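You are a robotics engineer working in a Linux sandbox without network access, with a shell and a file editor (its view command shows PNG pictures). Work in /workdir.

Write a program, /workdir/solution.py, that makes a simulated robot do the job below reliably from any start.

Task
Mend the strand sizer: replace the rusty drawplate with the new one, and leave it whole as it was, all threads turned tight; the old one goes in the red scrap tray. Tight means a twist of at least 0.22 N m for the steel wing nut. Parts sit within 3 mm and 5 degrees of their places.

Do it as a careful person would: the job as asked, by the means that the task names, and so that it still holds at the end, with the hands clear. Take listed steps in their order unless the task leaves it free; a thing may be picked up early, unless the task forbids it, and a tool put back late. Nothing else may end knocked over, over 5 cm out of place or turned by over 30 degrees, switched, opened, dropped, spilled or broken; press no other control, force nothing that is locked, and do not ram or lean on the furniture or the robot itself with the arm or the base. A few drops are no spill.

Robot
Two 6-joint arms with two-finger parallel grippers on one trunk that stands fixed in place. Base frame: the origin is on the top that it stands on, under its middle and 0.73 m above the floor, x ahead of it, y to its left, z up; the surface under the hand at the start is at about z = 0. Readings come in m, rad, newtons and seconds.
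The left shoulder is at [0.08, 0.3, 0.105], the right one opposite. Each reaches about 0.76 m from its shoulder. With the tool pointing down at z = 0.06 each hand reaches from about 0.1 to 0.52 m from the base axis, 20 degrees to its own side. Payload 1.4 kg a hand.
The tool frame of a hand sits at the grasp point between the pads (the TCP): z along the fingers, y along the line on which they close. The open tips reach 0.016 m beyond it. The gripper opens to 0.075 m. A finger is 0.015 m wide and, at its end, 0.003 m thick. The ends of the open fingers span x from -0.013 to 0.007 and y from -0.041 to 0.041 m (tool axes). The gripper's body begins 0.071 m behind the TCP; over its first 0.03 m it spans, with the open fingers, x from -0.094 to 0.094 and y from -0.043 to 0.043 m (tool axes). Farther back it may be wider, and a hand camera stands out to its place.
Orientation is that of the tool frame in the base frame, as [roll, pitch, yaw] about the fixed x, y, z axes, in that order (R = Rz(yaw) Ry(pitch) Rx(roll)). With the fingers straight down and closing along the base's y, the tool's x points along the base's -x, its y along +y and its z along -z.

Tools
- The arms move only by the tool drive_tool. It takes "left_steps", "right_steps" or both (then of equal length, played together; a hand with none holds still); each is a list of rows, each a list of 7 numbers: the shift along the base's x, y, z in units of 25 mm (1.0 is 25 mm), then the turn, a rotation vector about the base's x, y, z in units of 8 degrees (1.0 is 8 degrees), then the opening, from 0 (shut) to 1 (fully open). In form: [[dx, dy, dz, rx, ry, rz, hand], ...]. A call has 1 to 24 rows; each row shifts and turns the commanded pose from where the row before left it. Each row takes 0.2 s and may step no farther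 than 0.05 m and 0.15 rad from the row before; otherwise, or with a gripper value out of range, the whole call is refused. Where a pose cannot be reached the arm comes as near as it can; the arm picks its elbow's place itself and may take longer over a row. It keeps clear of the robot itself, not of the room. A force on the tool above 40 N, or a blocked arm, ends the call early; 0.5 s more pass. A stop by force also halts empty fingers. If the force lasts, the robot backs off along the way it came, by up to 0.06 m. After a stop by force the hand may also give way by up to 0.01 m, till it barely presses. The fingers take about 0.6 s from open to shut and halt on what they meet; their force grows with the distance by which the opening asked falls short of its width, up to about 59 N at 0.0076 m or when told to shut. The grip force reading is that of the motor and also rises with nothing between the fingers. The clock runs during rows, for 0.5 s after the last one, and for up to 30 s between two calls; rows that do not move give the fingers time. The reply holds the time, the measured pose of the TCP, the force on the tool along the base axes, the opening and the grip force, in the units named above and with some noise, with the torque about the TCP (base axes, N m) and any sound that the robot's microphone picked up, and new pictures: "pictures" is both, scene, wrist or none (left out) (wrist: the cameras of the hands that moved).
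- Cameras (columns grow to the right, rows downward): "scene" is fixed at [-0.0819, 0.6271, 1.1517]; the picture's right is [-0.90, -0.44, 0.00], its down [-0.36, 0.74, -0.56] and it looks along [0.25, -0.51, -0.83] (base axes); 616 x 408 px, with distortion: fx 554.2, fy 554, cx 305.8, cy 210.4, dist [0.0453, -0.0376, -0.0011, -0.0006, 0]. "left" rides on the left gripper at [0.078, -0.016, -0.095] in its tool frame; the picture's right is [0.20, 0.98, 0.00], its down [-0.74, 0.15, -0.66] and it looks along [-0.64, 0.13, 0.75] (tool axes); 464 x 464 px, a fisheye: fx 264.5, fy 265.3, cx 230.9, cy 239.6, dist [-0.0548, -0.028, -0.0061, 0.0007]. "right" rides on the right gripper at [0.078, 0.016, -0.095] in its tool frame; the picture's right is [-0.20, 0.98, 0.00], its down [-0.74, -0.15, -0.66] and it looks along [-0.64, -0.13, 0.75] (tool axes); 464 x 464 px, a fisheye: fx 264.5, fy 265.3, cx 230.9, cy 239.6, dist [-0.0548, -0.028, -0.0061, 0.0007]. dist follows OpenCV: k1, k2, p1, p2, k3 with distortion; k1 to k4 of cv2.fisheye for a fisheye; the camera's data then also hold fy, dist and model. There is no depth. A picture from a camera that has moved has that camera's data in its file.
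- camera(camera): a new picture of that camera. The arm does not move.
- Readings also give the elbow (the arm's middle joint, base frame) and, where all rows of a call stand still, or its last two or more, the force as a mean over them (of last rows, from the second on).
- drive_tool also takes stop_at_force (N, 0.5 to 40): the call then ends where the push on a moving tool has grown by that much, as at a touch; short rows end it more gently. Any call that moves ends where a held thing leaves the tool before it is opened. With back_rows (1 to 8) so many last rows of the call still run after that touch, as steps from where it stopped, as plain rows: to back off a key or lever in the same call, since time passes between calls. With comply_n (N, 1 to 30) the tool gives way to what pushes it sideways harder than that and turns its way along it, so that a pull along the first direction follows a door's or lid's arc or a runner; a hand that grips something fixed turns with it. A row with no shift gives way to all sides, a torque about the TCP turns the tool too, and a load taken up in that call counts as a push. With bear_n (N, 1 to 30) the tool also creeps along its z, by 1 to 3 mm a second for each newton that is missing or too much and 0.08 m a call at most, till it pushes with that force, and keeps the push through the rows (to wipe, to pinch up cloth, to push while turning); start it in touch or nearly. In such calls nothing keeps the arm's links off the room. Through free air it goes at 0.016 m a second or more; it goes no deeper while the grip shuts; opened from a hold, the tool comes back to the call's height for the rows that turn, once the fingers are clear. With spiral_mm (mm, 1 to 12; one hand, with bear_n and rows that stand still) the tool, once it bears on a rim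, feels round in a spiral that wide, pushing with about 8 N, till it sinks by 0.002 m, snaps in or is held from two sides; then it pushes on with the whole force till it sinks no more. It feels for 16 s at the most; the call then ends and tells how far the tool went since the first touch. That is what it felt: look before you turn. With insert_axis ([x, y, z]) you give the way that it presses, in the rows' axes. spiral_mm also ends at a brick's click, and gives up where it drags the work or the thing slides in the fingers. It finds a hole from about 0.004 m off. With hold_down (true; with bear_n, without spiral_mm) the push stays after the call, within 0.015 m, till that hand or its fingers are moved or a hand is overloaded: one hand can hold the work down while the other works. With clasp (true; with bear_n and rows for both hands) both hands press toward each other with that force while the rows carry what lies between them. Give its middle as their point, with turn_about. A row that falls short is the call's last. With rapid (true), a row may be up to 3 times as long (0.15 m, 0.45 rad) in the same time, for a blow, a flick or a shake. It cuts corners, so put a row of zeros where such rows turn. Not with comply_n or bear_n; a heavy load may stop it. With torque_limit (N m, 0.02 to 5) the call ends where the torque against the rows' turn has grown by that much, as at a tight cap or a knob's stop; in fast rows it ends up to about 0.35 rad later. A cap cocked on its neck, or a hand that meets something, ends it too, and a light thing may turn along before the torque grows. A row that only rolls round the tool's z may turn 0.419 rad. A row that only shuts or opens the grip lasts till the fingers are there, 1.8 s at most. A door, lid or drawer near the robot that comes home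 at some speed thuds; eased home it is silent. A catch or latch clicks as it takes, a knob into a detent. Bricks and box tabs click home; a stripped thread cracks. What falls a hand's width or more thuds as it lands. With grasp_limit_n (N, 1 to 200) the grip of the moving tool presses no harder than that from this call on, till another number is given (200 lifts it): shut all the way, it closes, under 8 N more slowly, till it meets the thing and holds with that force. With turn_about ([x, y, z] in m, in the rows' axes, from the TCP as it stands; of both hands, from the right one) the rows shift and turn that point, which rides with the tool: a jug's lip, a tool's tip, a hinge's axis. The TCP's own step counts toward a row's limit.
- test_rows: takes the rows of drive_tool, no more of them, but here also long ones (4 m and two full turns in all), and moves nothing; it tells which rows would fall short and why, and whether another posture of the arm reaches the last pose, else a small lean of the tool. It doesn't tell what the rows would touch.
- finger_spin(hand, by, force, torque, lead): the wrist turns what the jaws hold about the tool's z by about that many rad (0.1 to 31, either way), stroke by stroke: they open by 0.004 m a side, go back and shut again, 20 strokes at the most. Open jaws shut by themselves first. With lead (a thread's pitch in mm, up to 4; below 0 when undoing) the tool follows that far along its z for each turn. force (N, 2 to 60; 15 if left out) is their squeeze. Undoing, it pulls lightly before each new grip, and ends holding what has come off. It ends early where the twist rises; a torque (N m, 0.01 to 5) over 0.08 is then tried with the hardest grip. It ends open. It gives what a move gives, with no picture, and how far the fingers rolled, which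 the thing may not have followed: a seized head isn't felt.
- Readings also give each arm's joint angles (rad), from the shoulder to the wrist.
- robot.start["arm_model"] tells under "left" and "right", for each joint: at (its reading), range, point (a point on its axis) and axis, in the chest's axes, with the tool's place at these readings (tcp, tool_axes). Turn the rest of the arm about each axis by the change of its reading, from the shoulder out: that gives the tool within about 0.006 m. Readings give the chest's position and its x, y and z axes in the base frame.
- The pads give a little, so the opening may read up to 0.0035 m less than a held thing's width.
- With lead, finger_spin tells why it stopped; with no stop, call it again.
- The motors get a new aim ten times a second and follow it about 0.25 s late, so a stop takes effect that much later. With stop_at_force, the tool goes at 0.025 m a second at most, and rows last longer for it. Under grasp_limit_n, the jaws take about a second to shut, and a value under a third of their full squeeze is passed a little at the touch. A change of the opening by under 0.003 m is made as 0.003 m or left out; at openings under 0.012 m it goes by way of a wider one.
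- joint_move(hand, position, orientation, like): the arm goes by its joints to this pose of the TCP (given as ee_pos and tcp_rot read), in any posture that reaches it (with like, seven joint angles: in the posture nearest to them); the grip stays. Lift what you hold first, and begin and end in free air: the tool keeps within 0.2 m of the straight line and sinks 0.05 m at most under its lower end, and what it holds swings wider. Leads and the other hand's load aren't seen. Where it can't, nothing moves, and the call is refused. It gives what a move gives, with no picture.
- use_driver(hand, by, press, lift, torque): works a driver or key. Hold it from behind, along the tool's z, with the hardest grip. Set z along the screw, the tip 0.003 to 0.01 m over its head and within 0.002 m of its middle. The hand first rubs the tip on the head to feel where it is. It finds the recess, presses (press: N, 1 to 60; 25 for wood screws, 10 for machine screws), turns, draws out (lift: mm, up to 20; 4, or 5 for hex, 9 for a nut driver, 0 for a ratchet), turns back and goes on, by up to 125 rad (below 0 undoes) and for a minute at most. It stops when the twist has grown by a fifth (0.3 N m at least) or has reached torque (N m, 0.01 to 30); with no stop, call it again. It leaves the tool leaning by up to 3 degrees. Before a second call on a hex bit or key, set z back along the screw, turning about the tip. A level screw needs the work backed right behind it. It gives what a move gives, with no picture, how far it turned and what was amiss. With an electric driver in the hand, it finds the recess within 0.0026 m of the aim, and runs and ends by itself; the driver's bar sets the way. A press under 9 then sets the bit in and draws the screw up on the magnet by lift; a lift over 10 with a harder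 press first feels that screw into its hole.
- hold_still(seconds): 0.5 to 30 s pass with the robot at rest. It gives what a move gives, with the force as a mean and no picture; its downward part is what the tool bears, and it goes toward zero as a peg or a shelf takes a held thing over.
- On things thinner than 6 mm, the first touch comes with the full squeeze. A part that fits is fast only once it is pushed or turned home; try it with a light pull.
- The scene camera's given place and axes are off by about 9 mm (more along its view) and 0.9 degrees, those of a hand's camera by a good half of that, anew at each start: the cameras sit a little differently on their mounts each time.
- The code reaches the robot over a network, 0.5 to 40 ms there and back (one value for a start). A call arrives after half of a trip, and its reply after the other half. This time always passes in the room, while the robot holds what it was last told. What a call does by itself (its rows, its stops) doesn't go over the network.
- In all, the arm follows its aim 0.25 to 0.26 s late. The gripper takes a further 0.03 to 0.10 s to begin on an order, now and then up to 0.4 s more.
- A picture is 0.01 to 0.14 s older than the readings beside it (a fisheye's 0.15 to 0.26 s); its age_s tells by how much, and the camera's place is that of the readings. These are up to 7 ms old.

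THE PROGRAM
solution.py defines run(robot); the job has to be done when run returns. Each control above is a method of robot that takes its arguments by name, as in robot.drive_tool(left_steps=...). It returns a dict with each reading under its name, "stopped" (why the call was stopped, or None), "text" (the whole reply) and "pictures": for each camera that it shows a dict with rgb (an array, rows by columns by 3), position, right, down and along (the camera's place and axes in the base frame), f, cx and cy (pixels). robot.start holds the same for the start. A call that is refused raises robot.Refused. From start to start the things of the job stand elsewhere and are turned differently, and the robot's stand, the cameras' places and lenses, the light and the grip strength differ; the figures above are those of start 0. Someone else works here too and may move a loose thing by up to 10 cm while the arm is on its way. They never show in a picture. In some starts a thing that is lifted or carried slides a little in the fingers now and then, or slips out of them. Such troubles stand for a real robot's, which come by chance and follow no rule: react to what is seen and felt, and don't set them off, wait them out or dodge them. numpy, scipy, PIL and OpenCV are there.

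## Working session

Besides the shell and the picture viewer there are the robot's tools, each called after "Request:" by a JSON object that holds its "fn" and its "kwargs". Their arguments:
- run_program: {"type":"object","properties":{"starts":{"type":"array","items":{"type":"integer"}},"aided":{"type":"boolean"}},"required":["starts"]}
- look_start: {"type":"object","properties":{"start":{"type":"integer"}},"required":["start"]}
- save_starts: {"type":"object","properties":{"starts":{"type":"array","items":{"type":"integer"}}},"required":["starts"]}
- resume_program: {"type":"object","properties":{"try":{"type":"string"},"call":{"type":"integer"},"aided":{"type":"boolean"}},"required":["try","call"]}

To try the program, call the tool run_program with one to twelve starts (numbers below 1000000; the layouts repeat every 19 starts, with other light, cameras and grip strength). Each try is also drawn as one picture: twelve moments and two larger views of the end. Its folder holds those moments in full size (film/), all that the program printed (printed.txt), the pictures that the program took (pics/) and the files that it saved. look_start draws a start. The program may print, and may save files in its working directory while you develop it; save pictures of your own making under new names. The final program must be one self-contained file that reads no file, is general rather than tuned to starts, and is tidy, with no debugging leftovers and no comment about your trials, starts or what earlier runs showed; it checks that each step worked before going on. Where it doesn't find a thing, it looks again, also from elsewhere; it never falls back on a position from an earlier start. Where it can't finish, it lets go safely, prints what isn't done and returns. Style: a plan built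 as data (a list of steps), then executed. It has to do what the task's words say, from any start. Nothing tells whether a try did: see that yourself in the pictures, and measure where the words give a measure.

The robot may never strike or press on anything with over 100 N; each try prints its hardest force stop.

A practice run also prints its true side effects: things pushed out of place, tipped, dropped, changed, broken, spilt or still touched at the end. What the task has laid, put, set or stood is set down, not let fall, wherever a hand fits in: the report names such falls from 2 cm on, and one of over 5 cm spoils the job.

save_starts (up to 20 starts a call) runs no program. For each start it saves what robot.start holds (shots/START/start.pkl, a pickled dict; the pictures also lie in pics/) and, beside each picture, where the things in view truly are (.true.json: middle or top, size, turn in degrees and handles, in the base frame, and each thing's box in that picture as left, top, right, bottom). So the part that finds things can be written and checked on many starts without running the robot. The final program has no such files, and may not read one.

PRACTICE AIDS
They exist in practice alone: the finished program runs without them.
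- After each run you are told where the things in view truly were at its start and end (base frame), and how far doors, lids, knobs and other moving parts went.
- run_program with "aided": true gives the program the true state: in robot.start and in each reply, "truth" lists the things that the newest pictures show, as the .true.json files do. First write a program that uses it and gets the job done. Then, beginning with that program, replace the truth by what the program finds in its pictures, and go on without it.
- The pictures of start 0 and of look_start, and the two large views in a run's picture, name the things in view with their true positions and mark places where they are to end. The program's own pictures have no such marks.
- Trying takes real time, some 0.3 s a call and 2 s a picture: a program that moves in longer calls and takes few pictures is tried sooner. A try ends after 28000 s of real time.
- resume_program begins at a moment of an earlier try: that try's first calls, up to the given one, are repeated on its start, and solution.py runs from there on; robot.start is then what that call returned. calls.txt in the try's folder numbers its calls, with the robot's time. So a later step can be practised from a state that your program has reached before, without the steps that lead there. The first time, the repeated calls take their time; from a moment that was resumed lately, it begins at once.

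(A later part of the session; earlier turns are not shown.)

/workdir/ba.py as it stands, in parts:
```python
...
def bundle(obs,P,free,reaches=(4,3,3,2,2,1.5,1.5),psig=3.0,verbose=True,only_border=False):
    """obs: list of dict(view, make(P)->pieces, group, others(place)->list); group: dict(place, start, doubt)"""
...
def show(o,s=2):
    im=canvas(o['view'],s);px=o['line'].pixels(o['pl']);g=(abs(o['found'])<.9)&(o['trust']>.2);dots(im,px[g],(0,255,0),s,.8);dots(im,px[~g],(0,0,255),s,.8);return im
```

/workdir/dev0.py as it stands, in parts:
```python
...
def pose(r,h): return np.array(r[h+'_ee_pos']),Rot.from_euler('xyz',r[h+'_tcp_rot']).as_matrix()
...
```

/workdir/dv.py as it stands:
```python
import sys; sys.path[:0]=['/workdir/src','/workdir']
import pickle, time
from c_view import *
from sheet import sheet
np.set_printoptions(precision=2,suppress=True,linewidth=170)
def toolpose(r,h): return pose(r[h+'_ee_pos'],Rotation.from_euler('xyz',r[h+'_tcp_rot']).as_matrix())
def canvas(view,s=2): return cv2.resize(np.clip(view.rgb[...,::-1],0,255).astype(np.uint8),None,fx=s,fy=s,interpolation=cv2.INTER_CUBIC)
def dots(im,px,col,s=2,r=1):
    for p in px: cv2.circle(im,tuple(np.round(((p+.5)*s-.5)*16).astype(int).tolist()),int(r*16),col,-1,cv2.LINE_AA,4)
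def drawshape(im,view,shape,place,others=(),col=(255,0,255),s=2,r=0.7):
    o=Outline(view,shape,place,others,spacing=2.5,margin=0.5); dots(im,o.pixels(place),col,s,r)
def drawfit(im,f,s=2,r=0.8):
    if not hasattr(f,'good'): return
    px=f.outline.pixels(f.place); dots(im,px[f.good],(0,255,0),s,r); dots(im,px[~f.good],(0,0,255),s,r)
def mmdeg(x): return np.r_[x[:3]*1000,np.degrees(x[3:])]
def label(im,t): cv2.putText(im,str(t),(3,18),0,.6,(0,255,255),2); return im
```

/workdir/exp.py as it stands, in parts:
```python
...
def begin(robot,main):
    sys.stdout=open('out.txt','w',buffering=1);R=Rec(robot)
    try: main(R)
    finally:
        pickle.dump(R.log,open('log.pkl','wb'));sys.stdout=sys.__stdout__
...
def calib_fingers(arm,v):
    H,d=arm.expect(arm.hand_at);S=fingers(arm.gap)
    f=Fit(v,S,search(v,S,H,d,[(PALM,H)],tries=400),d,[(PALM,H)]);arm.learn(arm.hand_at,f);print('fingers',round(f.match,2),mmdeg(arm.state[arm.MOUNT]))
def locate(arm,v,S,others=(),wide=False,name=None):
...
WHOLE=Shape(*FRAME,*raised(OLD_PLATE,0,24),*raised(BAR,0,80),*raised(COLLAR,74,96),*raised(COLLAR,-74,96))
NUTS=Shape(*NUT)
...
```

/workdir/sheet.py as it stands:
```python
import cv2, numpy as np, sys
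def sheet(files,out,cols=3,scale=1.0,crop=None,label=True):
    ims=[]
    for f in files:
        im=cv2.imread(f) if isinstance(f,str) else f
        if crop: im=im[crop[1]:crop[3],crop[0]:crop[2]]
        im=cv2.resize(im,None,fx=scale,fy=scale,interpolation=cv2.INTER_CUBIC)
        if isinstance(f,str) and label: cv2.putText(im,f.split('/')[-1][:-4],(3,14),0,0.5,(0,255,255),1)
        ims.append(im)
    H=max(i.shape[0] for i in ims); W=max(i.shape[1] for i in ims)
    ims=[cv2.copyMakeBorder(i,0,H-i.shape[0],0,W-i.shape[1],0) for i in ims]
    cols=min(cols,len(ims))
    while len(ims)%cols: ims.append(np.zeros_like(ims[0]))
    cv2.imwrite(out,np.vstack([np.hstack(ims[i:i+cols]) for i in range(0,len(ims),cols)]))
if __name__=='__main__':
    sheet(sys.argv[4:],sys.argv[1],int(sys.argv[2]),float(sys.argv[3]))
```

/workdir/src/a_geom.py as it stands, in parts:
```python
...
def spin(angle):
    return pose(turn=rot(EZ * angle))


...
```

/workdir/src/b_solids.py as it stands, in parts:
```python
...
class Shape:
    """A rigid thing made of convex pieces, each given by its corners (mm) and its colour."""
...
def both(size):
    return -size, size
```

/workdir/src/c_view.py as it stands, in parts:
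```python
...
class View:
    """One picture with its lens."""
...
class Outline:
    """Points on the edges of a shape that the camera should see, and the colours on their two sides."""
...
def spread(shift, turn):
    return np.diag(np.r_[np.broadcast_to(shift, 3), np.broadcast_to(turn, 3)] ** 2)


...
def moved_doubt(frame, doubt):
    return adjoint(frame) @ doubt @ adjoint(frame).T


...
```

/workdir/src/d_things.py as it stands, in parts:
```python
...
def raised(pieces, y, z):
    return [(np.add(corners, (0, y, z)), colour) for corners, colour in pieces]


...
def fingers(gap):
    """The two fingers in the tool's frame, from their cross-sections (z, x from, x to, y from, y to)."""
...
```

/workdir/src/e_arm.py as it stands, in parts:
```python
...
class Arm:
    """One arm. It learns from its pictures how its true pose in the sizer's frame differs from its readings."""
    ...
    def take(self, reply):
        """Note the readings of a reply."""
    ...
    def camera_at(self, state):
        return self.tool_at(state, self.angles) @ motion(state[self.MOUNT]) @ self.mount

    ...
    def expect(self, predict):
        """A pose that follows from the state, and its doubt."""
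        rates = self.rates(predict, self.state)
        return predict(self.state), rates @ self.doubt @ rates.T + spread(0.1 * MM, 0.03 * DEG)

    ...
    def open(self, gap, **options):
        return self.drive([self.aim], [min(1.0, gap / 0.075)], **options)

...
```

```bash
cd /workdir; d=$(ls -d runs/* | tail -1); cat $d/out.txt
```

```text
close [ 230.1 -108.2  129.5] [178.7   1.4 -87.6] [-1.1, -1.1, 0.8] [0.01, -0.14, 0.0] None 0.0178 50.5 ([0.23, -0.114, 0.122], -90.0, 0)
turn 4 [ 229.6 -107.5  129.5] [178.9   1.8 -84.7] [-0.4, 1.0, 1.3] [-0.02, -0.1, -0.06] None 0.0178 50.9 ([0.23, -0.114, 0.122], -88.0, 0)
turn 4 [ 229.1 -107.2  129.5] [179.    2.  -80.4] [0.5, 1.7, 1.0] [-0.02, -0.04, -0.08] None 0.0178 51.0 ([0.23, -0.114, 0.122], -84.0, 0)
turn 4 [ 229.2 -107.2  129.4] [179.2   2.  -76.2] [0.1, 1.7, 2.6] [-0.07, 0.16, -0.05] None 0.0178 50.5 ([0.23, -0.114, 0.122], -79.0, 0)
turn 4 [ 228.9 -107.1  129.6] [179.3   2.1 -72. ] [0.9, 1.2, 3.6] [0.0, 0.09, -0.05] None 0.0178 51.0 ([0.23, -0.114, 0.122], -75.0, 0)
turn 4 [ 228.8 -107.   129.7] [179.3   2.2 -68.4] [-0.2, 1.2, 0.3] [0.08, -0.09, -0.06] None 0.0178 50.7 ([0.23, -0.114, 0.122], -72.0, 0)
turn 4 [ 228.8 -107.   129.6] [179.5   2.4 -64.2] [-1.6, -1.4, -0.6] [0.14, -0.17, -0.01] None 0.0178 51.2 ([0.23, -0.114, 0.122], -67.0, 0)
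turn -4 [ 229.3 -107.4  129.7] [179.2   2.  -67. ] [-1.0, -1.3, -0.1] [0.1, -0.13, 0.01] None 0.0178 51.2 ([0.23, -0.114, 0.122], -70.0, 0)
turn -4 [ 229.5 -107.9  129.5] [179.2   2.  -70.8] [-0.2, 0.0, -0.2] [-0.05, 0.08, 0.06] None 0.0178 51.0 ([0.23, -0.114, 0.122], -74.0, 0)
turn -4 [ 229.7 -107.8  129.5] [179.1   1.8 -74.7] [-0.8, -1.6, 0.2] [-0.02, 0.0, 0.08] None 0.0178 51.1 ([0.23, -0.114, 0.122], -78.0, 0)
turn -4 [ 229.8 -107.9  129.5] [178.8   1.7 -79.1] [-0.1, -1.0, 0.1] [0.07, -0.17, 0.08] None 0.0178 50.9 ([0.23, -0.114, 0.122], -82.0, 0)
turn -4 [ 229.9 -108.1  129.5] [178.7   1.5 -82.7] [-0.8, -2.1, -0.9] [0.07, -0.25, 0.08] None 0.0178 50.6 ([0.23, -0.114, 0.122], -85.0, 0)
turn -4 [ 230.  -108.3  129.5] [178.7   1.5 -86.7] [-0.8, -1.9, -0.3] [0.04, 0.03, 0.12] None 0.0178 50.2 ([0.23, -0.114, 0.122], -89.0, 0)
turn -4 [ 229.9 -107.9  129.6] [178.6   1.2 -90.3] [0.1, -1.9, 0.1] [0.06, 0.05, 0.1] None 0.0178 51.0 ([0.23, -0.114, 0.122], -93.0, 0)
turn -4 [ 230.3 -108.3  129.6] [178.5   0.8 -94.2] [-0.2, -2.7, -0.8] [0.05, 0.09, 0.18] None 0.0178 51.2 ([0.23, -0.114, 0.122], -96.0, 0)
turn -4 [ 230.6 -108.5  129.6] [178.5   1.1 -97.9] [-0.6, -1.1, -0.1] [0.01, 0.1, 0.2] None 0.0178 50.9 ([0.23, -0.114, 0.122], -98.0, 0)
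turn -4 [ 230.4 -108.6  129.8] [ 178.6    0.8 -102.4] [0.1, -0.7, -0.3] [0.01, 0.19, 0.05] None 0.0175 51.4 ([0.23, -0.114, 0.122], -98.0, 0)
turn -4 [ 230.7 -108.8  129.7] [ 178.5    0.8 -106.8] [-1.1, -1.0, 0.0] [0.0, -0.02, 0.1] None 0.0175 50.9 ([0.23, -0.114, 0.122], -98.0, 0)
turn -4 [ 230.9 -108.2  129.6] [ 178.5    0.6 -110.5] [0.4, -1.2, -0.6] [0.05, 0.11, 0.04] None 0.0172 51.2 ([0.23, -0.114, 0.122], -98.0, 0)
turn -4 [ 231.  -108.7  129.7] [ 178.6    0.6 -113.7] [-0.6, -0.7, -0.3] [0.0, -0.03, 0.24] None 0.0172 51.0 ([0.23, -0.114, 0.122], -98.0, 0)
turn -4 [ 230.8 -109.3  130.1] [ 178.6    0.4 -117.6] [-1.1, -1.1, -2.6] [0.05, 0.02, 0.31] None 0.0172 50.7 ([0.23, -0.114, 0.122], -102.0, 0)
turn -4 [ 231.  -109.4  130.1] [ 178.5    0.6 -121.3] [1.1, 3.1, 1.6] [-0.17, 0.11, 0.3] None 0.0172 51.3 ([0.23, -0.114, 0.122], -105.0, 0)
turn -4 [ 231.1 -109.6  130.2] [ 178.3    0.3 -124.5] [-2.0, -2.6, -4.0] [0.06, -0.13, 0.45] None 0.0172 51.3 ([0.23, -0.114, 0.122], -108.0, 0)
turn -4 [ 231.1 -109.7  130.3] [ 178.4    0.  -128.2] [0.2, 2.5, -0.8] [-0.21, 0.1, 0.51] None 0.0172 51.0 ([0.23, -0.114, 0.122], -111.0, 0)
turn -4 [ 231.3 -109.7  130.2] [ 178.5   -0.1 -131.5] [-2.3, -0.4, -2.7] [-0.06, -0.1, 0.57] None 0.0172 51.1 ([0.23, -0.114, 0.122], -114.0, 0)
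turn -4 [ 231.3 -109.9  130.2] [ 178.5   -0.1 -134.9] [-3.5, -2.4, -4.2] [0.19, -0.35, 0.67] None 0.0172 50.8 ([0.23, -0.114, 0.122], -118.0, 0)
turn -4 [ 231.3 -110.2  130.2] [ 178.4   -0.1 -138.8] [0.2, 4.0, 2.1] [-0.49, -0.11, 0.81] None 0.0172 50.5 ([0.23, -0.114, 0.122], -121.0, 0)
turn -4 [ 231.5 -110.5  130.1] [ 178.4   -0.2 -142.3] [-1.5, 3.5, 1.1] [-0.13, -0.34, 0.89] None 0.0172 50.8 ([0.23, -0.114, 0.122], -125.0, 0)
turn -4 [ 231.4 -110.7  130.1] [ 178.4   -0.3 -145.9] [-1.4, 2.7, 1.4] [-0.36, -0.25, 0.96] None 0.0175 51.0 ([0.23, -0.114, 0.122], -128.0, 0)
turn -4 [ 231.4 -110.9  130.1] [ 178.5   -0.2 -149.3] [-0.3, 4.1, 1.5] [-0.48, -0.22, 1.07] None 0.0175 50.8 ([0.23, -0.114, 0.122], -131.0, 0)
turn -4 [ 231.3 -110.9  130.2] [ 178.4   -0.3 -152.8] [-2.3, 0.3, 0.9] [-0.16, -0.39, 1.11] None 0.0175 50.9 ([0.23, -0.114, 0.122], -134.0, 0)
turn -4 [ 230.9 -111.2  130.3] [ 178.5   -0.2 -157.3] [-3.4, 1.1, -0.1] [-0.31, -0.33, 1.06] None 0.0178 51.0 ([0.23, -0.114, 0.122], -139.0, 0)
turn -4 [ 230.9 -111.   130.5] [ 178.7   -0.5 -161.1] [-2.7, 3.0, 0.6] [-0.39, -0.25, 1.18] None 0.0178 50.8 ([0.23, -0.114, 0.122], -142.0, 0)
turn -4 [ 230.7 -111.5  130.4] [ 178.3   -0.5 -163.9] [-3.1, 2.7, 0.2] [-0.34, -0.45, 1.3] None 0.0182 51.2 ([0.23, -0.114, 0.122], -143.0, 0)
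turn -4 [ 230.1 -110.9  130.6] [ 178.2   -0.8 -167.8] [-1.8, 3.8, 0.3] [-0.29, -0.39, 1.32] None 0.0195 50.5 ([0.23, -0.114, 0.122], -143.0, 0)
turn -4 [ 229.2 -110.5  130.6] [ 178.5   -1.  -171.6] [-2.5, 3.2, 0.9] [-0.26, -0.44, 1.3] None 0.0208 51.3 ([0.23, -0.114, 0.122], -144.0, 0)
turn -4 [ 228.5 -110.1  130.9] [ 178.4   -1.3 -176.2] [-0.5, 7.0, 1.4] [-0.8, -0.04, 1.33] None 0.0221 50.6 ([0.23, -0.114, 0.122], -144.0, 0)
turn -4 [ 227.8 -109.7  131.1] [178.4  -1.7 179.7] [-1.2, 4.3, 3.7] [-0.3, -0.41, 1.22] None 0.0234 51.2 ([0.23, -0.114, 0.122], -145.0, 0)
turn -4 [ 227.6 -109.6  131.2] [178.1  -1.4 176.9] [-1.3, 5.0, 3.4] [-0.28, -0.4, 1.42] None 0.0241 51.0 ([0.23, -0.114, 0.122], -146.0, 0)
```

```bash
cd /workdir
cat runs/013_start3/calls.txt | tail -3
cat > solution.py <<'E'
import sys; sys.path.insert(0,'/workdir')
from exp import *
def main(R):
    def go(tag,rows,**k):
        try: r=R.drive_tool(right_steps=rows,**k);print(tag,'ok')
        except R.Refused as e: print(tag,'refused',e)
    for s in (.5,.9,1.1,1.5,2,3,5):
        go(f'shift x {s}',[[s/25,0,0,0,0,2.9,1],[-s/25,0,0,0,0,-2.9,1]])
        go(f'shift z {s}',[[0,0,s/25,0,0,2.9,1],[0,0,-s/25,0,0,-2.9,1]])
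    for a in (.3,.6,1,1.5,2,3,5):
        go(f'off {a}',[[0,0,0,a/8,0,2.9,1],[0,0,0,-a/8,0,-2.9,1]])
def run(robot): begin(robot,main)
E
```

```text
43 113.2 s drive_tool
44 114.2 s drive_tool
45 115.1 s drive_tool
```

Request:
{"fn": "run_program", "kwargs": {"starts": [3], "aided": true}}

```text
start 3: the program ran to its end; ended at 14 s after 21 calls; force stops 0; side effects: none; picture: runs/016_start3/film.png
truly, at the start (base frame, m): new drawplate middle [0.23, -0.29, 0.034], turned -90.0 degrees; green clamp bar middle [0.23, -0.04, 0.088], turned -90.0 degrees; brass collar middle [0.23, 0.034, 0.103], turned -90.0 degrees; brass collar middle [0.23, -0.114, 0.103], turned -90.0 degrees; steel wing nut middle [0.23, 0.034, 0.122], turned -90.0 degrees; steel wing nut middle [0.23, -0.114, 0.122], turned -90.0 degrees; rusty drawplate middle [0.23, -0.04, 0.052], turned -90.0 degrees; sizer scrap top [0.25, 0.22, 0.004], turned -90.0 degrees; red scrap tray middle [0.25, 0.22, 0.015], turned -90.0 degrees; leaflet middle [0.49, -0.01, 0.133], turned -89.0 degrees; narrow key stave middle [0.335, 0.72, 0.073], turned 180.0 degrees
truly, at the end (base frame, m): new drawplate middle [0.23, -0.29, 0.034], turned -90.0 degrees; green clamp bar middle [0.23, -0.04, 0.088], turned -90.0 degrees; brass collar middle [0.23, 0.034, 0.103], turned -90.0 degrees; brass collar middle [0.23, -0.114, 0.103], turned -90.0 degrees; steel wing nut middle [0.23, 0.034, 0.122], turned -90.0 degrees; steel wing nut middle [0.23, -0.114, 0.122], turned -90.0 degrees; rusty drawplate middle [0.23, -0.04, 0.052], turned -90.0 degrees; sizer scrap top [0.25, 0.22, 0.004], turned -90.0 degrees; red scrap tray middle [0.25, 0.22, 0.015], turned -90.0 degrees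; leaflet middle [0.49, -0.01, 0.133], turned -89.0 degrees; narrow key stave middle [0.335, 0.72, 0.073], turned 180.0 degrees
```

```bash
cd /workdir; d=$(ls -d runs/* | tail -1); cat $d/out.txt; cat dv.py ba.py
```

```text
shift x 0.5 ok
shift z 0.5 ok
shift x 0.9 ok
shift z 0.9 ok
shift x 1.1 ok
shift z 1.1 ok
shift x 1.5 ok
shift z 1.5 ok
shift x 2 refused row 1 steps farther than a row can; nothing moved
shift z 2 refused row 1 steps farther than a row can; nothing moved
shift x 3 refused row 1 steps farther than a row can; nothing moved
shift z 3 refused row 1 steps farther than a row can; nothing moved
shift x 5 refused row 1 steps farther than a row can; nothing moved
shift z 5 refused row 1 steps farther than a row can; nothing moved
off 0.3 ok
off 0.6 ok
off 1 ok
off 1.5 ok
off 2 ok
off 3 ok
off 5 ok
import sys; sys.path[:0]=['/workdir/src','/workdir']
import pickle, time
from c_view import *
from sheet import sheet
np.set_printoptions(precision=2,suppress=True,linewidth=170)
def toolpose(r,h): return pose(r[h+'_ee_pos'],Rotation.from_euler('xyz',r[h+'_tcp_rot']).as_matrix())
def canvas(view,s=2): return cv2.resize(np.clip(view.rgb[...,::-1],0,255).astype(np.uint8),None,fx=s,fy=s,interpolation=cv2.INTER_CUBIC)
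def dots(im,px,col,s=2,r=1):
    for p in px: cv2.circle(im,tuple(np.round(((p+.5)*s-.5)*16).astype(int).tolist()),int(r*16),col,-1,cv2.LINE_AA,4)
def drawshape(im,view,shape,place,others=(),col=(255,0,255),s=2,r=0.7):
    o=Outline(view,shape,place,others,spacing=2.5,margin=0.5); dots(im,o.pixels(place),col,s,r)
def drawfit(im,f,s=2,r=0.8):
    if not hasattr(f,'good'): return
    px=f.outline.pixels(f.place); dots(im,px[f.good],(0,255,0),s,r); dots(im,px[~f.good],(0,0,255),s,r)
def mmdeg(x): return np.r_[x[:3]*1000,np.degrees(x[3:])]
def label(im,t): cv2.putText(im,str(t),(3,18),0,.6,(0,255,255),2); return im
from dv import *
def corners(pieces): return np.vstack([c for c,_ in pieces])*MM
def bundle(obs,P,free,reaches=(4,3,3,2,2,1.5,1.5),psig=3.0,verbose=True,only_border=False):
    """obs: list of dict(view, make(P)->pieces, group, others(place)->list); group: dict(place, start, doubt)"""
    P=dict(P);P0=dict(P)
    groups=[];
    for o in obs:
        if not any(o['group'] is g for g in groups): groups.append(o['group'])
    gi={id(g):i for i,g in enumerate(groups)};n=len(free)
    for reach in reaches:
        rows=[]
        for o in obs:
            g=o['group'];pl=o.get('pre',np.eye(4))@g['place'];S=Shape(*o['make'](P));line=Outline(o['view'],S,pl,o['others'](pl),3.0)
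            if len(line.points)<8: continue
            px=line.pixels(pl);found,trust=line.find(px,reach);Jp=line.slopes(pl);Js=[]
            if only_border: trust=trust*line.border
            for k in free:
                C=corners(o['make']({**P,k:P[k]+0.01}));a,b=C[S.ends[line.edges,0]],C[S.ends[line.edges,1]]
                Js.append(((o['view'].project(carry(pl,a+line.share[:,None]*(b-a)))-px)*line.across).sum(1)/0.01)
            rows.append((gi[id(g)],found,trust,np.array(Js).T.reshape(len(px),n),Jp));o['line']=line;o['found']=found;o['trust']=trust;o['pl']=pl
        x=np.zeros(n+6*len(groups))
        for sc in np.maximum(reach*np.array([.7,.5,.35,.25,.25]),.45):
            H=np.zeros((len(x),len(x)));b=np.zeros(len(x));tot=0;cnt=0;ss=0
            for g,found,trust,Js,Jp in rows:
                idx=np.r_[np.arange(n),n+6*g+np.arange(6)];J=np.c_[Js,Jp];e=found-J@x[idx];w=trust/(1+(e/sc)**2)**2/1.5**2
                H[np.ix_(idx,idx)]+=J.T@(w[:,None]*J);b[idx]+=J.T@(w*found);m=(abs(e)<.9)&(trust>.2);tot+=m.sum();cnt+=(trust>0.2).sum();ss+=(e[m]**2).sum()
            H[:n,:n]+=np.eye(n)/psig**2;b[:n]-=np.array([P[k]-P0[k] for k in free])/psig**2
            for i,g in enumerate(groups):
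                st=np.linalg.inv(g['doubt']);sl=slice(n+6*i,n+6*i+6);H[sl,sl]+=st;b[sl]-=st@six_of(inv(g['start'])@g['place'])
            x=np.linalg.solve(H,b)
        for i,k in enumerate(free):P[k]+=x[i]
        for i,g in enumerate(groups): g['place']=g['place']@motion(x[n+6*i:n+6*i+6])
    sd=np.sqrt(np.diag(np.linalg.inv(H)))[:n]
    if verbose: print('inl',round(tot/cnt,3),'rms',round(np.sqrt(ss/tot),3),' '.join(f'{k}={P[k]:.2f}({s:.2f})' for k,s in zip(free,sd)))
    return P
def show(o,s=2):
    im=canvas(o['view'],s);px=o['line'].pixels(o['pl']);g=(abs(o['found'])<.9)&(o['trust']>.2);dots(im,px[g],(0,255,0),s,.8);dots(im,px[~g],(0,0,255),s,.8);return im
```

```bash
cd /workdir
python3 sheet.py tmp/s.png 3 0.75 shots/11/pics/*scene.png shots/2/pics/*scene.png shots/13/pics/*scene.png shots/7/pics/*scene.png shots/4/pics/*scene.png shots/8/pics/*scene.png shots/15/pics/*scene.png shots/9/pics/*scene.png shots/16/pics/*scene.png; python3 - <<'E'
import json,glob
for s in range(19):
    f=glob.glob(f'/workdir/shots/{s}/pics/*scene.true.json') or glob.glob(f'/workdir/shots/{s}/*.true.json')
    t=json.load(open(f[0]));t=t if isinstance(t,list) else t.get('things',t)
    print(s,[(x['name'][:14],x.get('centre'),x.get('yaw')) for x in t if not any(k in x['name'] for k in('nut','collar','plate','scrap'))])
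E
```

```text
0 [('green clamp ba', [0.23, -0.04, 0.088], -90.0), ('leaflet', [0.525, -0.066, 0.133], -109.0), ('narrow key sta', [0.335, 0.72, 0.073], 180.0)]
1 [('green clamp ba', [0.23, -0.04, 0.088], -90.0), ('leaflet', [0.521, -0.058, 0.133], -109.0), ('narrow key sta', [0.335, 0.72, 0.073], 180.0)]
2 [('green clamp ba', [0.28, 0.06, 0.088], -90.0), ('leaflet', [0.592, -0.07, 0.133], -71.0)]
3 [('green clamp ba', [0.23, -0.04, 0.088], -90.0), ('leaflet', [0.49, -0.01, 0.133], -89.0), ('narrow key sta', [0.335, 0.72, 0.073], 180.0)]
4 [('green clamp ba', [0.28, 0.01, 0.088], -90.0), ('leaflet', [0.538, 0.068, 0.133], -110.0)]
5 [('green clamp ba', [0.28, 0.01, 0.088], -90.0), ('leaflet', [0.594, 0.038, 0.133], -100.0)]
6 [('green clamp ba', [0.23, -0.04, 0.088], -90.0), ('leaflet', [0.502, -0.111, 0.133], -74.0), ('narrow key sta', [0.335, 0.72, 0.073], 180.0)]
7 [('green clamp ba', [0.23, -0.09, 0.088], -90.0), ('leaflet', [0.493, -0.006, 0.133], -101.0), ('narrow key sta', [0.335, 0.67, 0.073], 180.0)]
8 [('green clamp ba', [0.28, -0.04, 0.088], -90.0), ('leaflet', [0.545, -0.004, 0.133], -79.0), ('narrow key sta', [0.385, 0.72, 0.073], 180.0)]
9 [('green clamp ba', [0.28, 0.06, 0.088], -90.0), ('leaflet', [0.565, 0.17, 0.133], -74.0)]
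10 [('green clamp ba', [0.28, -0.04, 0.088], -90.0), ('leaflet', [0.542, -0.168, 0.133], -95.0), ('narrow key sta', [0.385, 0.72, 0.073], 180.0)]
11 [('green clamp ba', [0.18, -0.14, 0.088], -90.0), ('leaflet', [0.429, -0.275, 0.133], -82.0), ('narrow key sta', [0.285, 0.62, 0.073], 180.0), ('narrow key sta', [0.285, 0.715, 0.073], 180.0)]
12 [('green clamp ba', [0.23, -0.04, 0.088], -90.0), ('leaflet', [0.49, -0.154, 0.133], -70.0), ('narrow key sta', [0.335, 0.72, 0.073], 180.0)]
13 [('green clamp ba', [0.23, -0.14, 0.088], -90.0), ('leaflet', [0.497, -0.22, 0.133], -79.0), ('narrow key sta', [0.335, 0.62, 0.073], 180.0)]
14 [('green clamp ba', [0.23, -0.04, 0.088], -90.0), ('leaflet', [0.488, -0.02, 0.133], -99.0), ('narrow key sta', [0.335, 0.72, 0.073], 180.0)]
15 [('green clamp ba', [0.23, -0.09, 0.088], -90.0), ('leaflet', [0.514, -0.013, 0.133], -96.0), ('narrow key sta', [0.335, 0.67, 0.073], 180.0)]
16 [('green clamp ba', [0.23, -0.04, 0.088], -90.0), ('leaflet', [0.576, -0.048, 0.133], -77.0), ('narrow key sta', [0.335, 0.72, 0.073], 180.0)]
17 [('green clamp ba', [0.28, 0.01, 0.088], -90.0), ('leaflet', [0.566, -0.117, 0.133], -109.0)]
18 [('green clamp ba', [0.28, -0.04, 0.088], -90.0), ('leaflet', [0.56, 0.004, 0.133], -82.0), ('narrow key sta', [0.385, 0.72, 0.073], 180.0)]
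```

View /workdir/tmp/s.png

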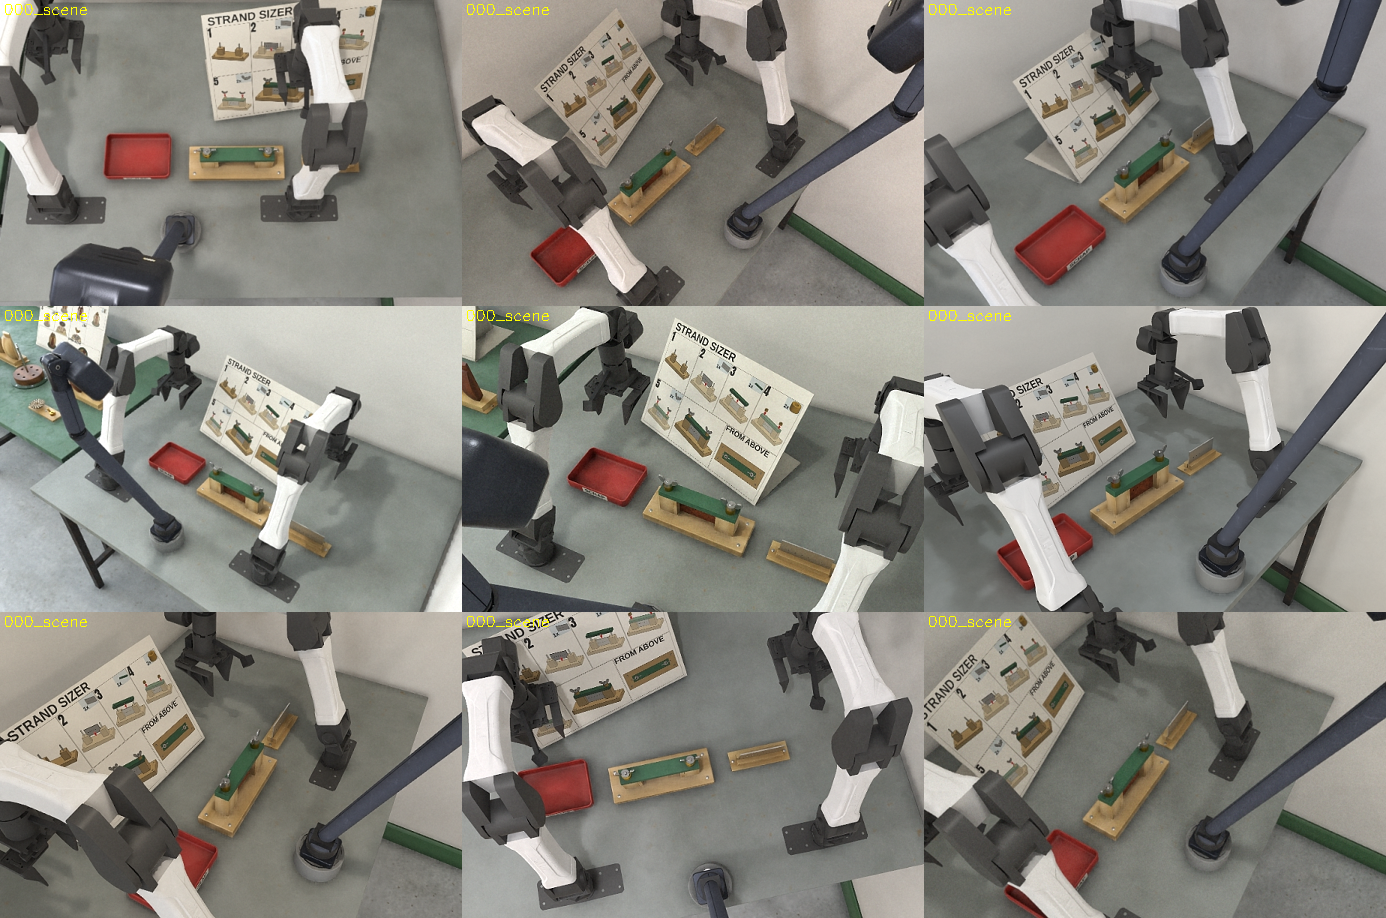

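```bash
cd /workdir; python3 - <<'E'
import pickle,numpy as np,cv2
for run in ('004_start3','004_start12','006_start13'):
    L=pickle.load(open(f'runs/{run}/log.pkl','rb'))
    print(run,[(i,r.get('tag'),list(r.get('pictures',{}))) for i,r in enumerate(L) if r.get('pictures')])
E
cat shapes_dev.py dev0.py | head -80
```

```text
004_start3 [(0, None, ['scene', 'right', 'left']), (2, 'finger', ['right']), (3, 'finger', ['right']), (4, 'finger', ['right']), (5, 'finger', ['right']), (6, 'finger', ['right']), (8, 'v', ['right']), (9, 'roll', ['right']), (10, 'roll', ['right']), (11, 'roll', ['right']), (12, 'roll', ['right']), (13, 'roll', ['right']), (14, 'v', ['right']), (15, 'v', ['right']), (16, 'v', ['right']), (17, 'v', ['right']), (18, 'v', ['right']), (19, 'v', ['right']), (20, 'v', ['right']), (21, 'v', ['right']), (22, 'v', ['right']), (23, 'v', ['right']), (24, 'v', ['right']), (25, 'v', ['right']), (28, 'finger', ['left']), (29, 'finger', ['left']), (30, 'finger', ['left']), (31, 'finger', ['left']), (32, 'finger', ['left']), (34, 'v', ['left']), (35, 'roll', ['left']), (36, 'roll', ['left']), (37, 'roll', ['left']), (38, 'roll', ['left']), (39, 'roll', ['left']), (40, 'v', ['left']), (41, 'v', ['left']), (42, 'v', ['left']), (43, 'v', ['left']), (44, 'v', ['left']), (45, 'v', ['left']), (46, 'v', ['left']), (47, 'v', ['left']), (48, 'v', ['left'])]
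004_start12 [(0, None, ['scene', 'right', 'left']), (2, 'finger', ['right']), (3, 'finger', ['right']), (4, 'finger', ['right']), (5, 'finger', ['right']), (6, 'finger', ['right']), (8, 'v', ['right']), (9, 'roll', ['right']), (10, 'roll', ['right']), (11, 'roll', ['right']), (12, 'roll', ['right']), (13, 'roll', ['right']), (14, 'v', ['right']), (15, 'v', ['right']), (16, 'v', ['right']), (17, 'v', ['right']), (18, 'v', ['right']), (19, 'v', ['right']), (20, 'v', ['right']), (21, 'v', ['right']), (22, 'v', ['right']), (23, 'v', ['right']), (24, 'v', ['right']), (25, 'v', ['right']), (28, 'finger', ['left']), (29, 'finger', ['left']), (30, 'finger', ['left']), (31, 'finger', ['left']), (32, 'finger', ['left']), (34, 'v', ['left']), (35, 'roll', ['left']), (36, 'roll', ['left']), (37, 'roll', ['left']), (38, 'roll', ['left']), (39, 'roll', ['left']), (40, 'v', ['left']), (41, 'v', ['left']), (42, 'v', ['left']), (43, 'v', ['left']), (44, 'v', ['left']), (45, 'v', ['left']), (46, 'v', ['left']), (47, 'v', ['left']), (48, 'v', ['left'])]
006_start13 [(0, None, ['scene', 'right', 'left']), (6, 'side', ['right']), (8, 'side', ['right']), (10, 'side', ['right']), (12, 'side', ['right']), (14, 'side', ['right']), (16, 'side', ['right']), (18, 'side', ['right']), (23, 'finger', ['right']), (24, 'finger', ['right']), (25, 'finger', ['right']), (26, 'finger', ['right']), (27, 'finger', ['right']), (28, 'finger', ['right']), (29, 'finger', ['right']), (30, 'finger', ['right']), (31, 'finger', ['right'])]
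from dv import *
FP=dict(tz=14,t0=1,t1=6,ty=2, az=5,a0=-5,a1=6,ay=4, bz=-12,b0=-9,b1=6,by=7.5, cz=-57,c0=-24,c1=6,cy=24, dz=-70,d0=-28,d1=6,dy=24, bi=0,ci=0,di=0)
def finger_pieces(sign,gap,P=FP):
    def sec(k): return box((P[k+'0'],P[k+'1']),(sign*(gap/2+P.get(k+'i',0)),sign*(gap/2+P[k+'y'])),(P[k+'z'],))
    return [(sec('t')+sec('a')+sec('b'),'black'),(sec('b')+sec('c')+sec('d'),'black')]
def fingers(gap,P=FP): return Shape(*finger_pieces(1,gap,P),*finger_pieces(-1,gap,P))
def hand(gap,P=FP): return Shape(*finger_pieces(1,gap,P),*finger_pieces(-1,gap,P),(box((-35,15),both(55),(-130,-66)),'black'))
PALM=Shape((box((-35,15),both(65),(-130,-64)),'black'))
SP=dict(bw=45,bl=122,bh=24,pw=16,pi=47,po=90,ph=80,barw=17,barl=92,cr=10.8,nr=9.5,nh=122,sr=4,sh=125)
def sizer_pieces(P=SP):
    out=[(box(both(P['bw']),both(P['bl']),(0,P['bh'])),'wood')]
    for s in (-1,1): out.append((box(both(P['pw']),(s*P['pi'],s*P['po']),(P['bh'],P['ph'])),'wood'))
    out.append((box(both(1.5),both(55),(24,79)),'rust'))
    out.append((box(both(P['barw']),both(P['barl']),(80,96)),'green'))
    for s in (-1,1): out.append((drum(P['cr'],(96,110),74*s),'brass'))
    return out
NUTS=Shape((drum(10,(110,125),74),'steel'),(drum(10,(110,125),-74),'steel'))
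import numpy as np, pickle, os, time, sys
from scipy.spatial.transform import Rotation as Rot
LOG=[]
def rv(v): return Rot.from_rotvec(v).as_matrix()
def logR(R): return Rot.from_matrix(R).as_rotvec()
def down(yaw,lean=0,az=None):
    """yaw: direction the camera looks in; lean: fingers lean toward az."""
    az=np.radians(yaw if az is None else az)
    return rv(np.radians(lean)*np.array([np.sin(az),-np.cos(az),0]))@rv([0,0,np.radians(yaw)])@np.diag([-1.,1,-1])
def pose(r,h): return np.array(r[h+'_ee_pos']),Rot.from_euler('xyz',r[h+'_tcp_rot']).as_matrix()
class Kin:
    def __init__(s,m):
        k=[0,1,3,4,5,6]
        s.at=np.array(m['at'])[k]; s.rng=np.array(m['range'])[k]; s.pt=np.array(m['point'])[k]+[0,0,.105]
        s.ax=np.array(m['axis'])[k]; s.ax/=np.linalg.norm(s.ax,axis=1)[:,None]
        s.tcp=np.array(m['tcp'])+[0,0,.105]; s.R=Rot.from_matrix(np.array(m['tool_axes']).T).as_matrix()
    def fk(s,q):
        R=np.eye(3);t=np.zeros(3);A=[];P=[]
        Rs=Rot.from_rotvec(s.ax*(q-s.at)[:,None]).as_matrix()
        for i in range(6):
            A.append(R@s.ax[i]);P.append(R@s.pt[i]+t)
            t=t+R@(s.pt[i]-Rs[i]@s.pt[i]);R=R@Rs[i]
        p=R@s.tcp+t;A=np.array(A)
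        return p,R@s.R,np.vstack([np.cross(A,p-np.array(P)).T,A.T])
    def ik(s,p,R,q):
        q=np.array(q,float)
        for _ in range(40):
            p0,R0,J=s.fk(q);e=np.r_[p-p0,logR(R@R0.T)]
            if abs(e).max()<1e-5:break
            d=np.linalg.solve(J.T@J+1e-6*np.eye(6),J.T@e);q+=d*min(1,.4/abs(d).max())
        return q,(min((q-s.rng[:,0]).min(),(s.rng[:,1]-q).min()) if abs(e).max()<1e-4 else -9)
class Dev:
    def __init__(s,robot):
        s.robot=robot;s.r=robot.start;s.g={'left':1.,'right':1.}
        am=robot.start.get('arm_model') or pickle.load(open('/workdir/shots/0/start.pkl','rb'))['arm_model']
        s.kin={h:Kin(am[h]) for h in s.g};LOG.append(robot.start)
    def q(s,h): return np.array(s.r[h+'_joint angles'])[[0,1,3,4,5,6]]
    def note(s,r,tag=''):
        r={**{k:v for k,v in s.r.items() if k.startswith(('left_','right_','clock'))},**r};s.r=r;r['tag']=tag;LOG.append(r)
        extra=[l for l in r['text'].split('\n') if not l.startswith(('left_','right_','chest','clock','right joints','left joints','stops so'))]
        if extra: print('   !',extra)
    def go(s,h,p,R,g=None,pic=True,step=0.04,tag='',**kw):
        if g is not None:s.g[h]=g
        p0,R0=pose(s.r,h);d=np.array(p)-p0;w=logR(R@R0.T)
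        n=max(1,int(np.ceil(max(np.linalg.norm(d)/step,np.linalg.norm(w)/0.14))))
        q=s.q(h)
        for i in range(1,n+1):
            q,m=s.kin[h].ik(p0+d*i/n,rv(w*i/n)@R0,q)
            if m<0.0: print('UNREACHABLE',h,p,i,n,np.round(q,2));return False
        rows=[list(d/n/0.025)+list(np.degrees(w)/n/8)+[s.g[h]]]*n
        if pic: rows+=[[0,0,0,0,0,0,s.g[h]]]*2
        t=time.time()
        while rows:
            s.note(s.robot.drive_tool(**{h+'_steps':rows[:24]},**({'pictures':'wrist'} if pic and len(rows)<=24 else {}),**kw),tag);rows=rows[24:]
        pm,Rm=pose(s.r,h)
        print(len(LOG)-1,h,np.round(p,3),'err',np.round((pm-p)*1000,1),np.round(np.degrees(logR(Rm@R.T)),1),'F',s.r[h+'_wrist_force'],'t',s.r['clock'],round(time.time()-t,1))
        return True
    def save(s): pickle.dump(LOG,open('log.pkl','wb'))
```

```bash
cd /workdir; cat > tmp/a.py <<'E'
import sys; sys.path.insert(0,'/workdir')
from exp import *
L=pickle.load(open('runs/006_start13/log.pkl','rb'))
ims=[label(canvas(View(L[i]['pictures']['right']),1),i) for i in (6,8,10,12,14,16,18)]
L=pickle.load(open('runs/004_start3/log.pkl','rb'))
ims+=[label(canvas(View(L[i]['pictures'][h]),1),i) for i,h in ((23,'right'),(24,'right'),(25,'right'),(47,'left'),(48,'left'))]
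cv2.imwrite('tmp/s.png',np.vstack([np.hstack(ims[i:i+4]) for i in (0,4,8)]))
E
python3 tmp/a.py
```

```text
(no output)
```

View /workdir/tmp/s.png

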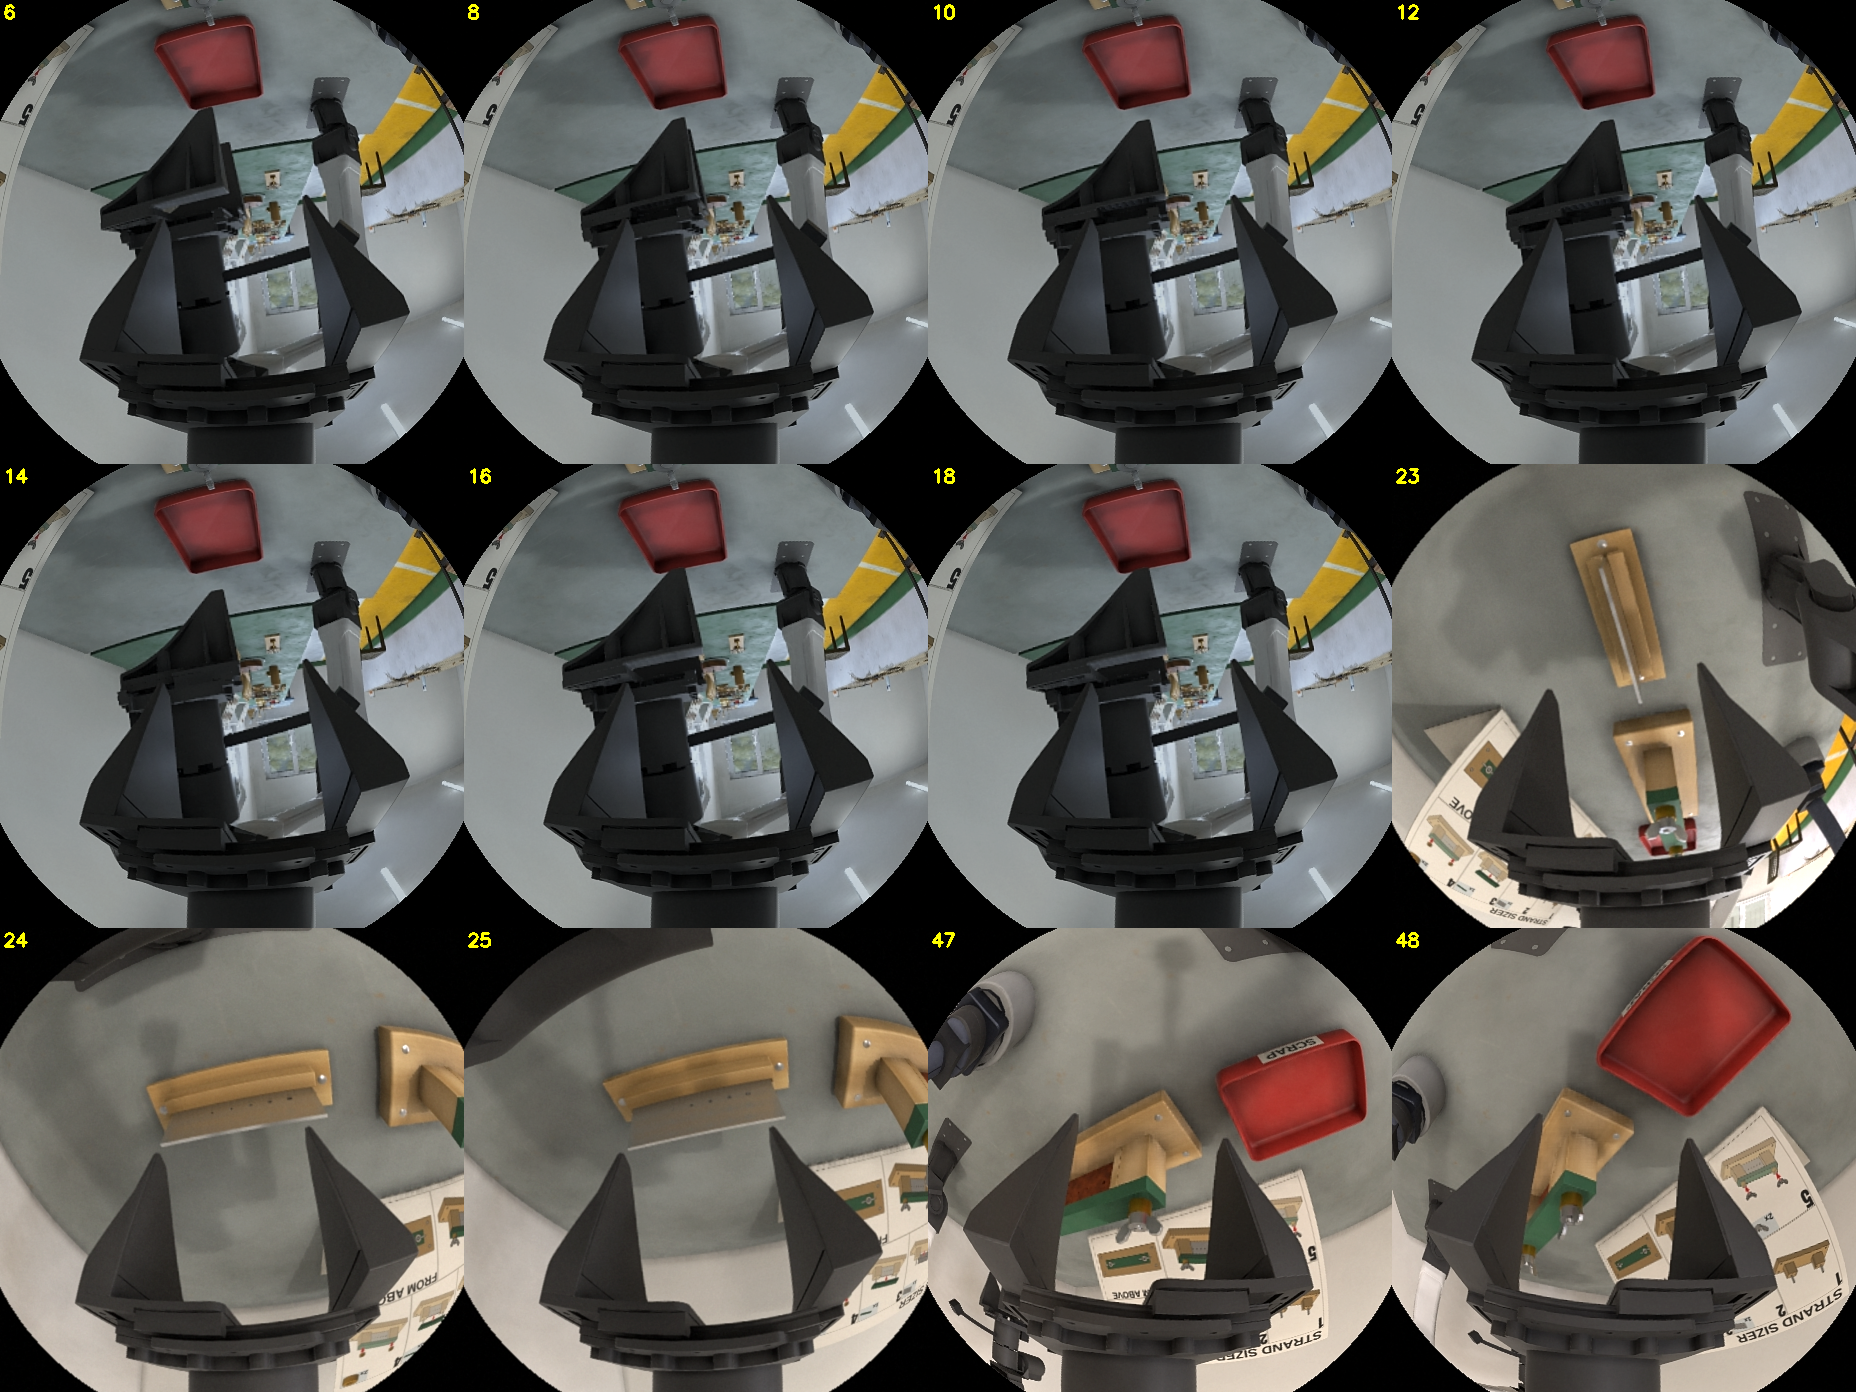

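```bash
cd /workdir; cat > tmp/replay_cal.py <<'E'
import sys; sys.path.insert(0,'/workdir')
from exp import *
import json
def poses(run,sizer):
    L=pickle.load(open(f'/workdir/runs/{run}/log.pkl','rb'));out=[]
    if 'arm_model' not in L[0]: L[0]['arm_model']=pickle.load(open('/workdir/shots/3/start.pkl','rb'))['arm_model']
    class R: start=L[0]
    nuts=[(NUTS,pose([0,y,.11])@spin(np.pi/2)) for y in (-.074,.074)]
    for h in ('right','left'):
        A=Arm(R,h,pose(sizer),spread(np.array([3,3,1])*MM,np.array([.1,.1,.5])*DEG));calib_fingers(A,View(L[0]['pictures'][h]))
        for i,r in enumerate(L):
            if r.get('tag') in('v','roll') and h in r['pictures']:
                A.take(r);v=View(r['pictures'][h]);f=locate(A,v,WHOLE,nuts,True)
                out.append(dict(run=run,i=i,view=v,cam=A.camera,doubt=A.expect(lambda s:inv(A.camera_at(s)))[1],hand=A.hand,gap=A.gap,match=f.match,count=f.count))
    return out
o=poses('004_start3',[.23,-.04,0])+poses('004_start12',[.23,-.04,0])
pickle.dump(o,open('/workdir/tmp/cal.pkl','wb'))
E
python3 tmp/replay_cal.py | awk '{printf "%s/%s ",$2,$3}'
```

```text
0.91/[-0.25 0.87/370 0.92/432 0.9/413 0.95/280 0.92/299 0.94/348 0.9/396 0.9/288 0.95/450 0.96/414 0.93/380 0.94/190 0.95/112 0.93/280 0.95/233 0.57/75 0.98/149 0.9/152 0.98/[-4.2 0.95/306 0.89/367 0.89/360 0.95/254 0.95/248 0.9/330 0.89/280 0.9/348 0.96/432 0.98/392 0.99/348 0.96/128 0.53/34 0.99/204 0.96/168 0.94/[-3.86 0.84/380 0.94/446 0.95/435 0.96/307 0.88/298 0.92/363 0.87/387 0.91/337 0.96/462 0.96/421 0.95/352 0.94/160 0.67/73 0.95/325 0.93/238 0.52/76 0.98/154 0.98/150 0.98/[ 0.87/285 0.86/363 0.76/321 0.93/218 0.91/243 0.81/309 0.9/286 0.95/379 0.91/435 0.97/410 0.96/325 0.86/126 0.45/43 0.97/209 0.91/147 
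```

```bash
cd /workdir; cat > tmp/cal2.py <<'E'
import sys; sys.path.insert(0,'/workdir')
from exp import *
from ba import *
O=pickle.load(open('/workdir/tmp/cal.pkl','rb'))
def holder(P):
    return [(box(both(P['w']),both(P['l']),(P['z0'],P['h'])),'wood')]+[(box((s*P['i'],s*P['o']),both(P['rl']),(P['h'],P['rh'])),'wood') for s in (-1,1)]+raised(NEW_PLATE,0,6)
def octo(x,y,c,z): return box(both(x),both(y-c),(z,))+box(both(x-c),both(y),(z,))
def tray(P): return [(octo(P['w0'],P['l0'],P['c'],1)+octo(P['w'],P['l'],P['c'],P['h']),'red')]
def collect(make,P,place,minpts,tol=1.):
    obs=[]
    for o in O:
        if o['match']<.8: continue
        pl=inv(o['cam'])@place;oth=[(fingers(o['gap']),o['hand']),(PALM,o['hand']),(WHOLE,inv(o['cam']))]
        n=len(Outline(o['view'],Shape(*make(P)),pl,oth).points)
        if n>minpts and np.linalg.norm(pl[:3,3])<.36: obs.append(dict(view=o['view'],make=make,others=lambda p,oth=oth:oth,group=dict(place=pl,start=pl,doubt=moved_doubt(inv(place),o['doubt'])*tol)))
    return obs
P=dict(w=23,l=75,z0=0,h=6,i=2.2,o=10,rl=58,rh=24)
obs=collect(holder,P,pose([0,-.25,0]),100);print(len(obs))
P=bundle(obs,P,['w','l','h','i','o','rl','rh'],reaches=(8,6,5,4,3,3,2,2,1.5,1.5),psig=8)
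ims=[show(o,2) for o in obs[:3]]
P=dict(w0=57,l0=82,w=60,l=85,c=7,h=30)
obs=collect(tray,P,pose([.02,.26,0]),40);print(len(obs))
P=bundle(obs,P,list(P),reaches=(8,6,5,4,3,3,2,2,1.5,1.5),psig=8,only_border=True)
ims+=[show(o,2) for o in obs[-3:]]
cv2.imwrite('tmp/s.png',cv2.resize(np.vstack([np.hstack(ims[:3]),np.hstack(ims[3:])]),None,fx=.7,fy=.7,interpolation=cv2.INTER_AREA))
E
python3 tmp/cal2.py
```

```text
25
inl 0.89 rms 0.353 w=24.92(0.06) l=75.06(0.10) h=4.53(0.14) i=2.03(0.15) o=13.78(0.10) rl=57.69(0.17) rh=20.28(0.19)
25
inl 0.896 rms 0.361 w0=57.73(0.16) l0=83.06(0.24) w=60.10(0.11) l=84.62(0.11) c=7.15(0.25) h=27.39(0.26)
```

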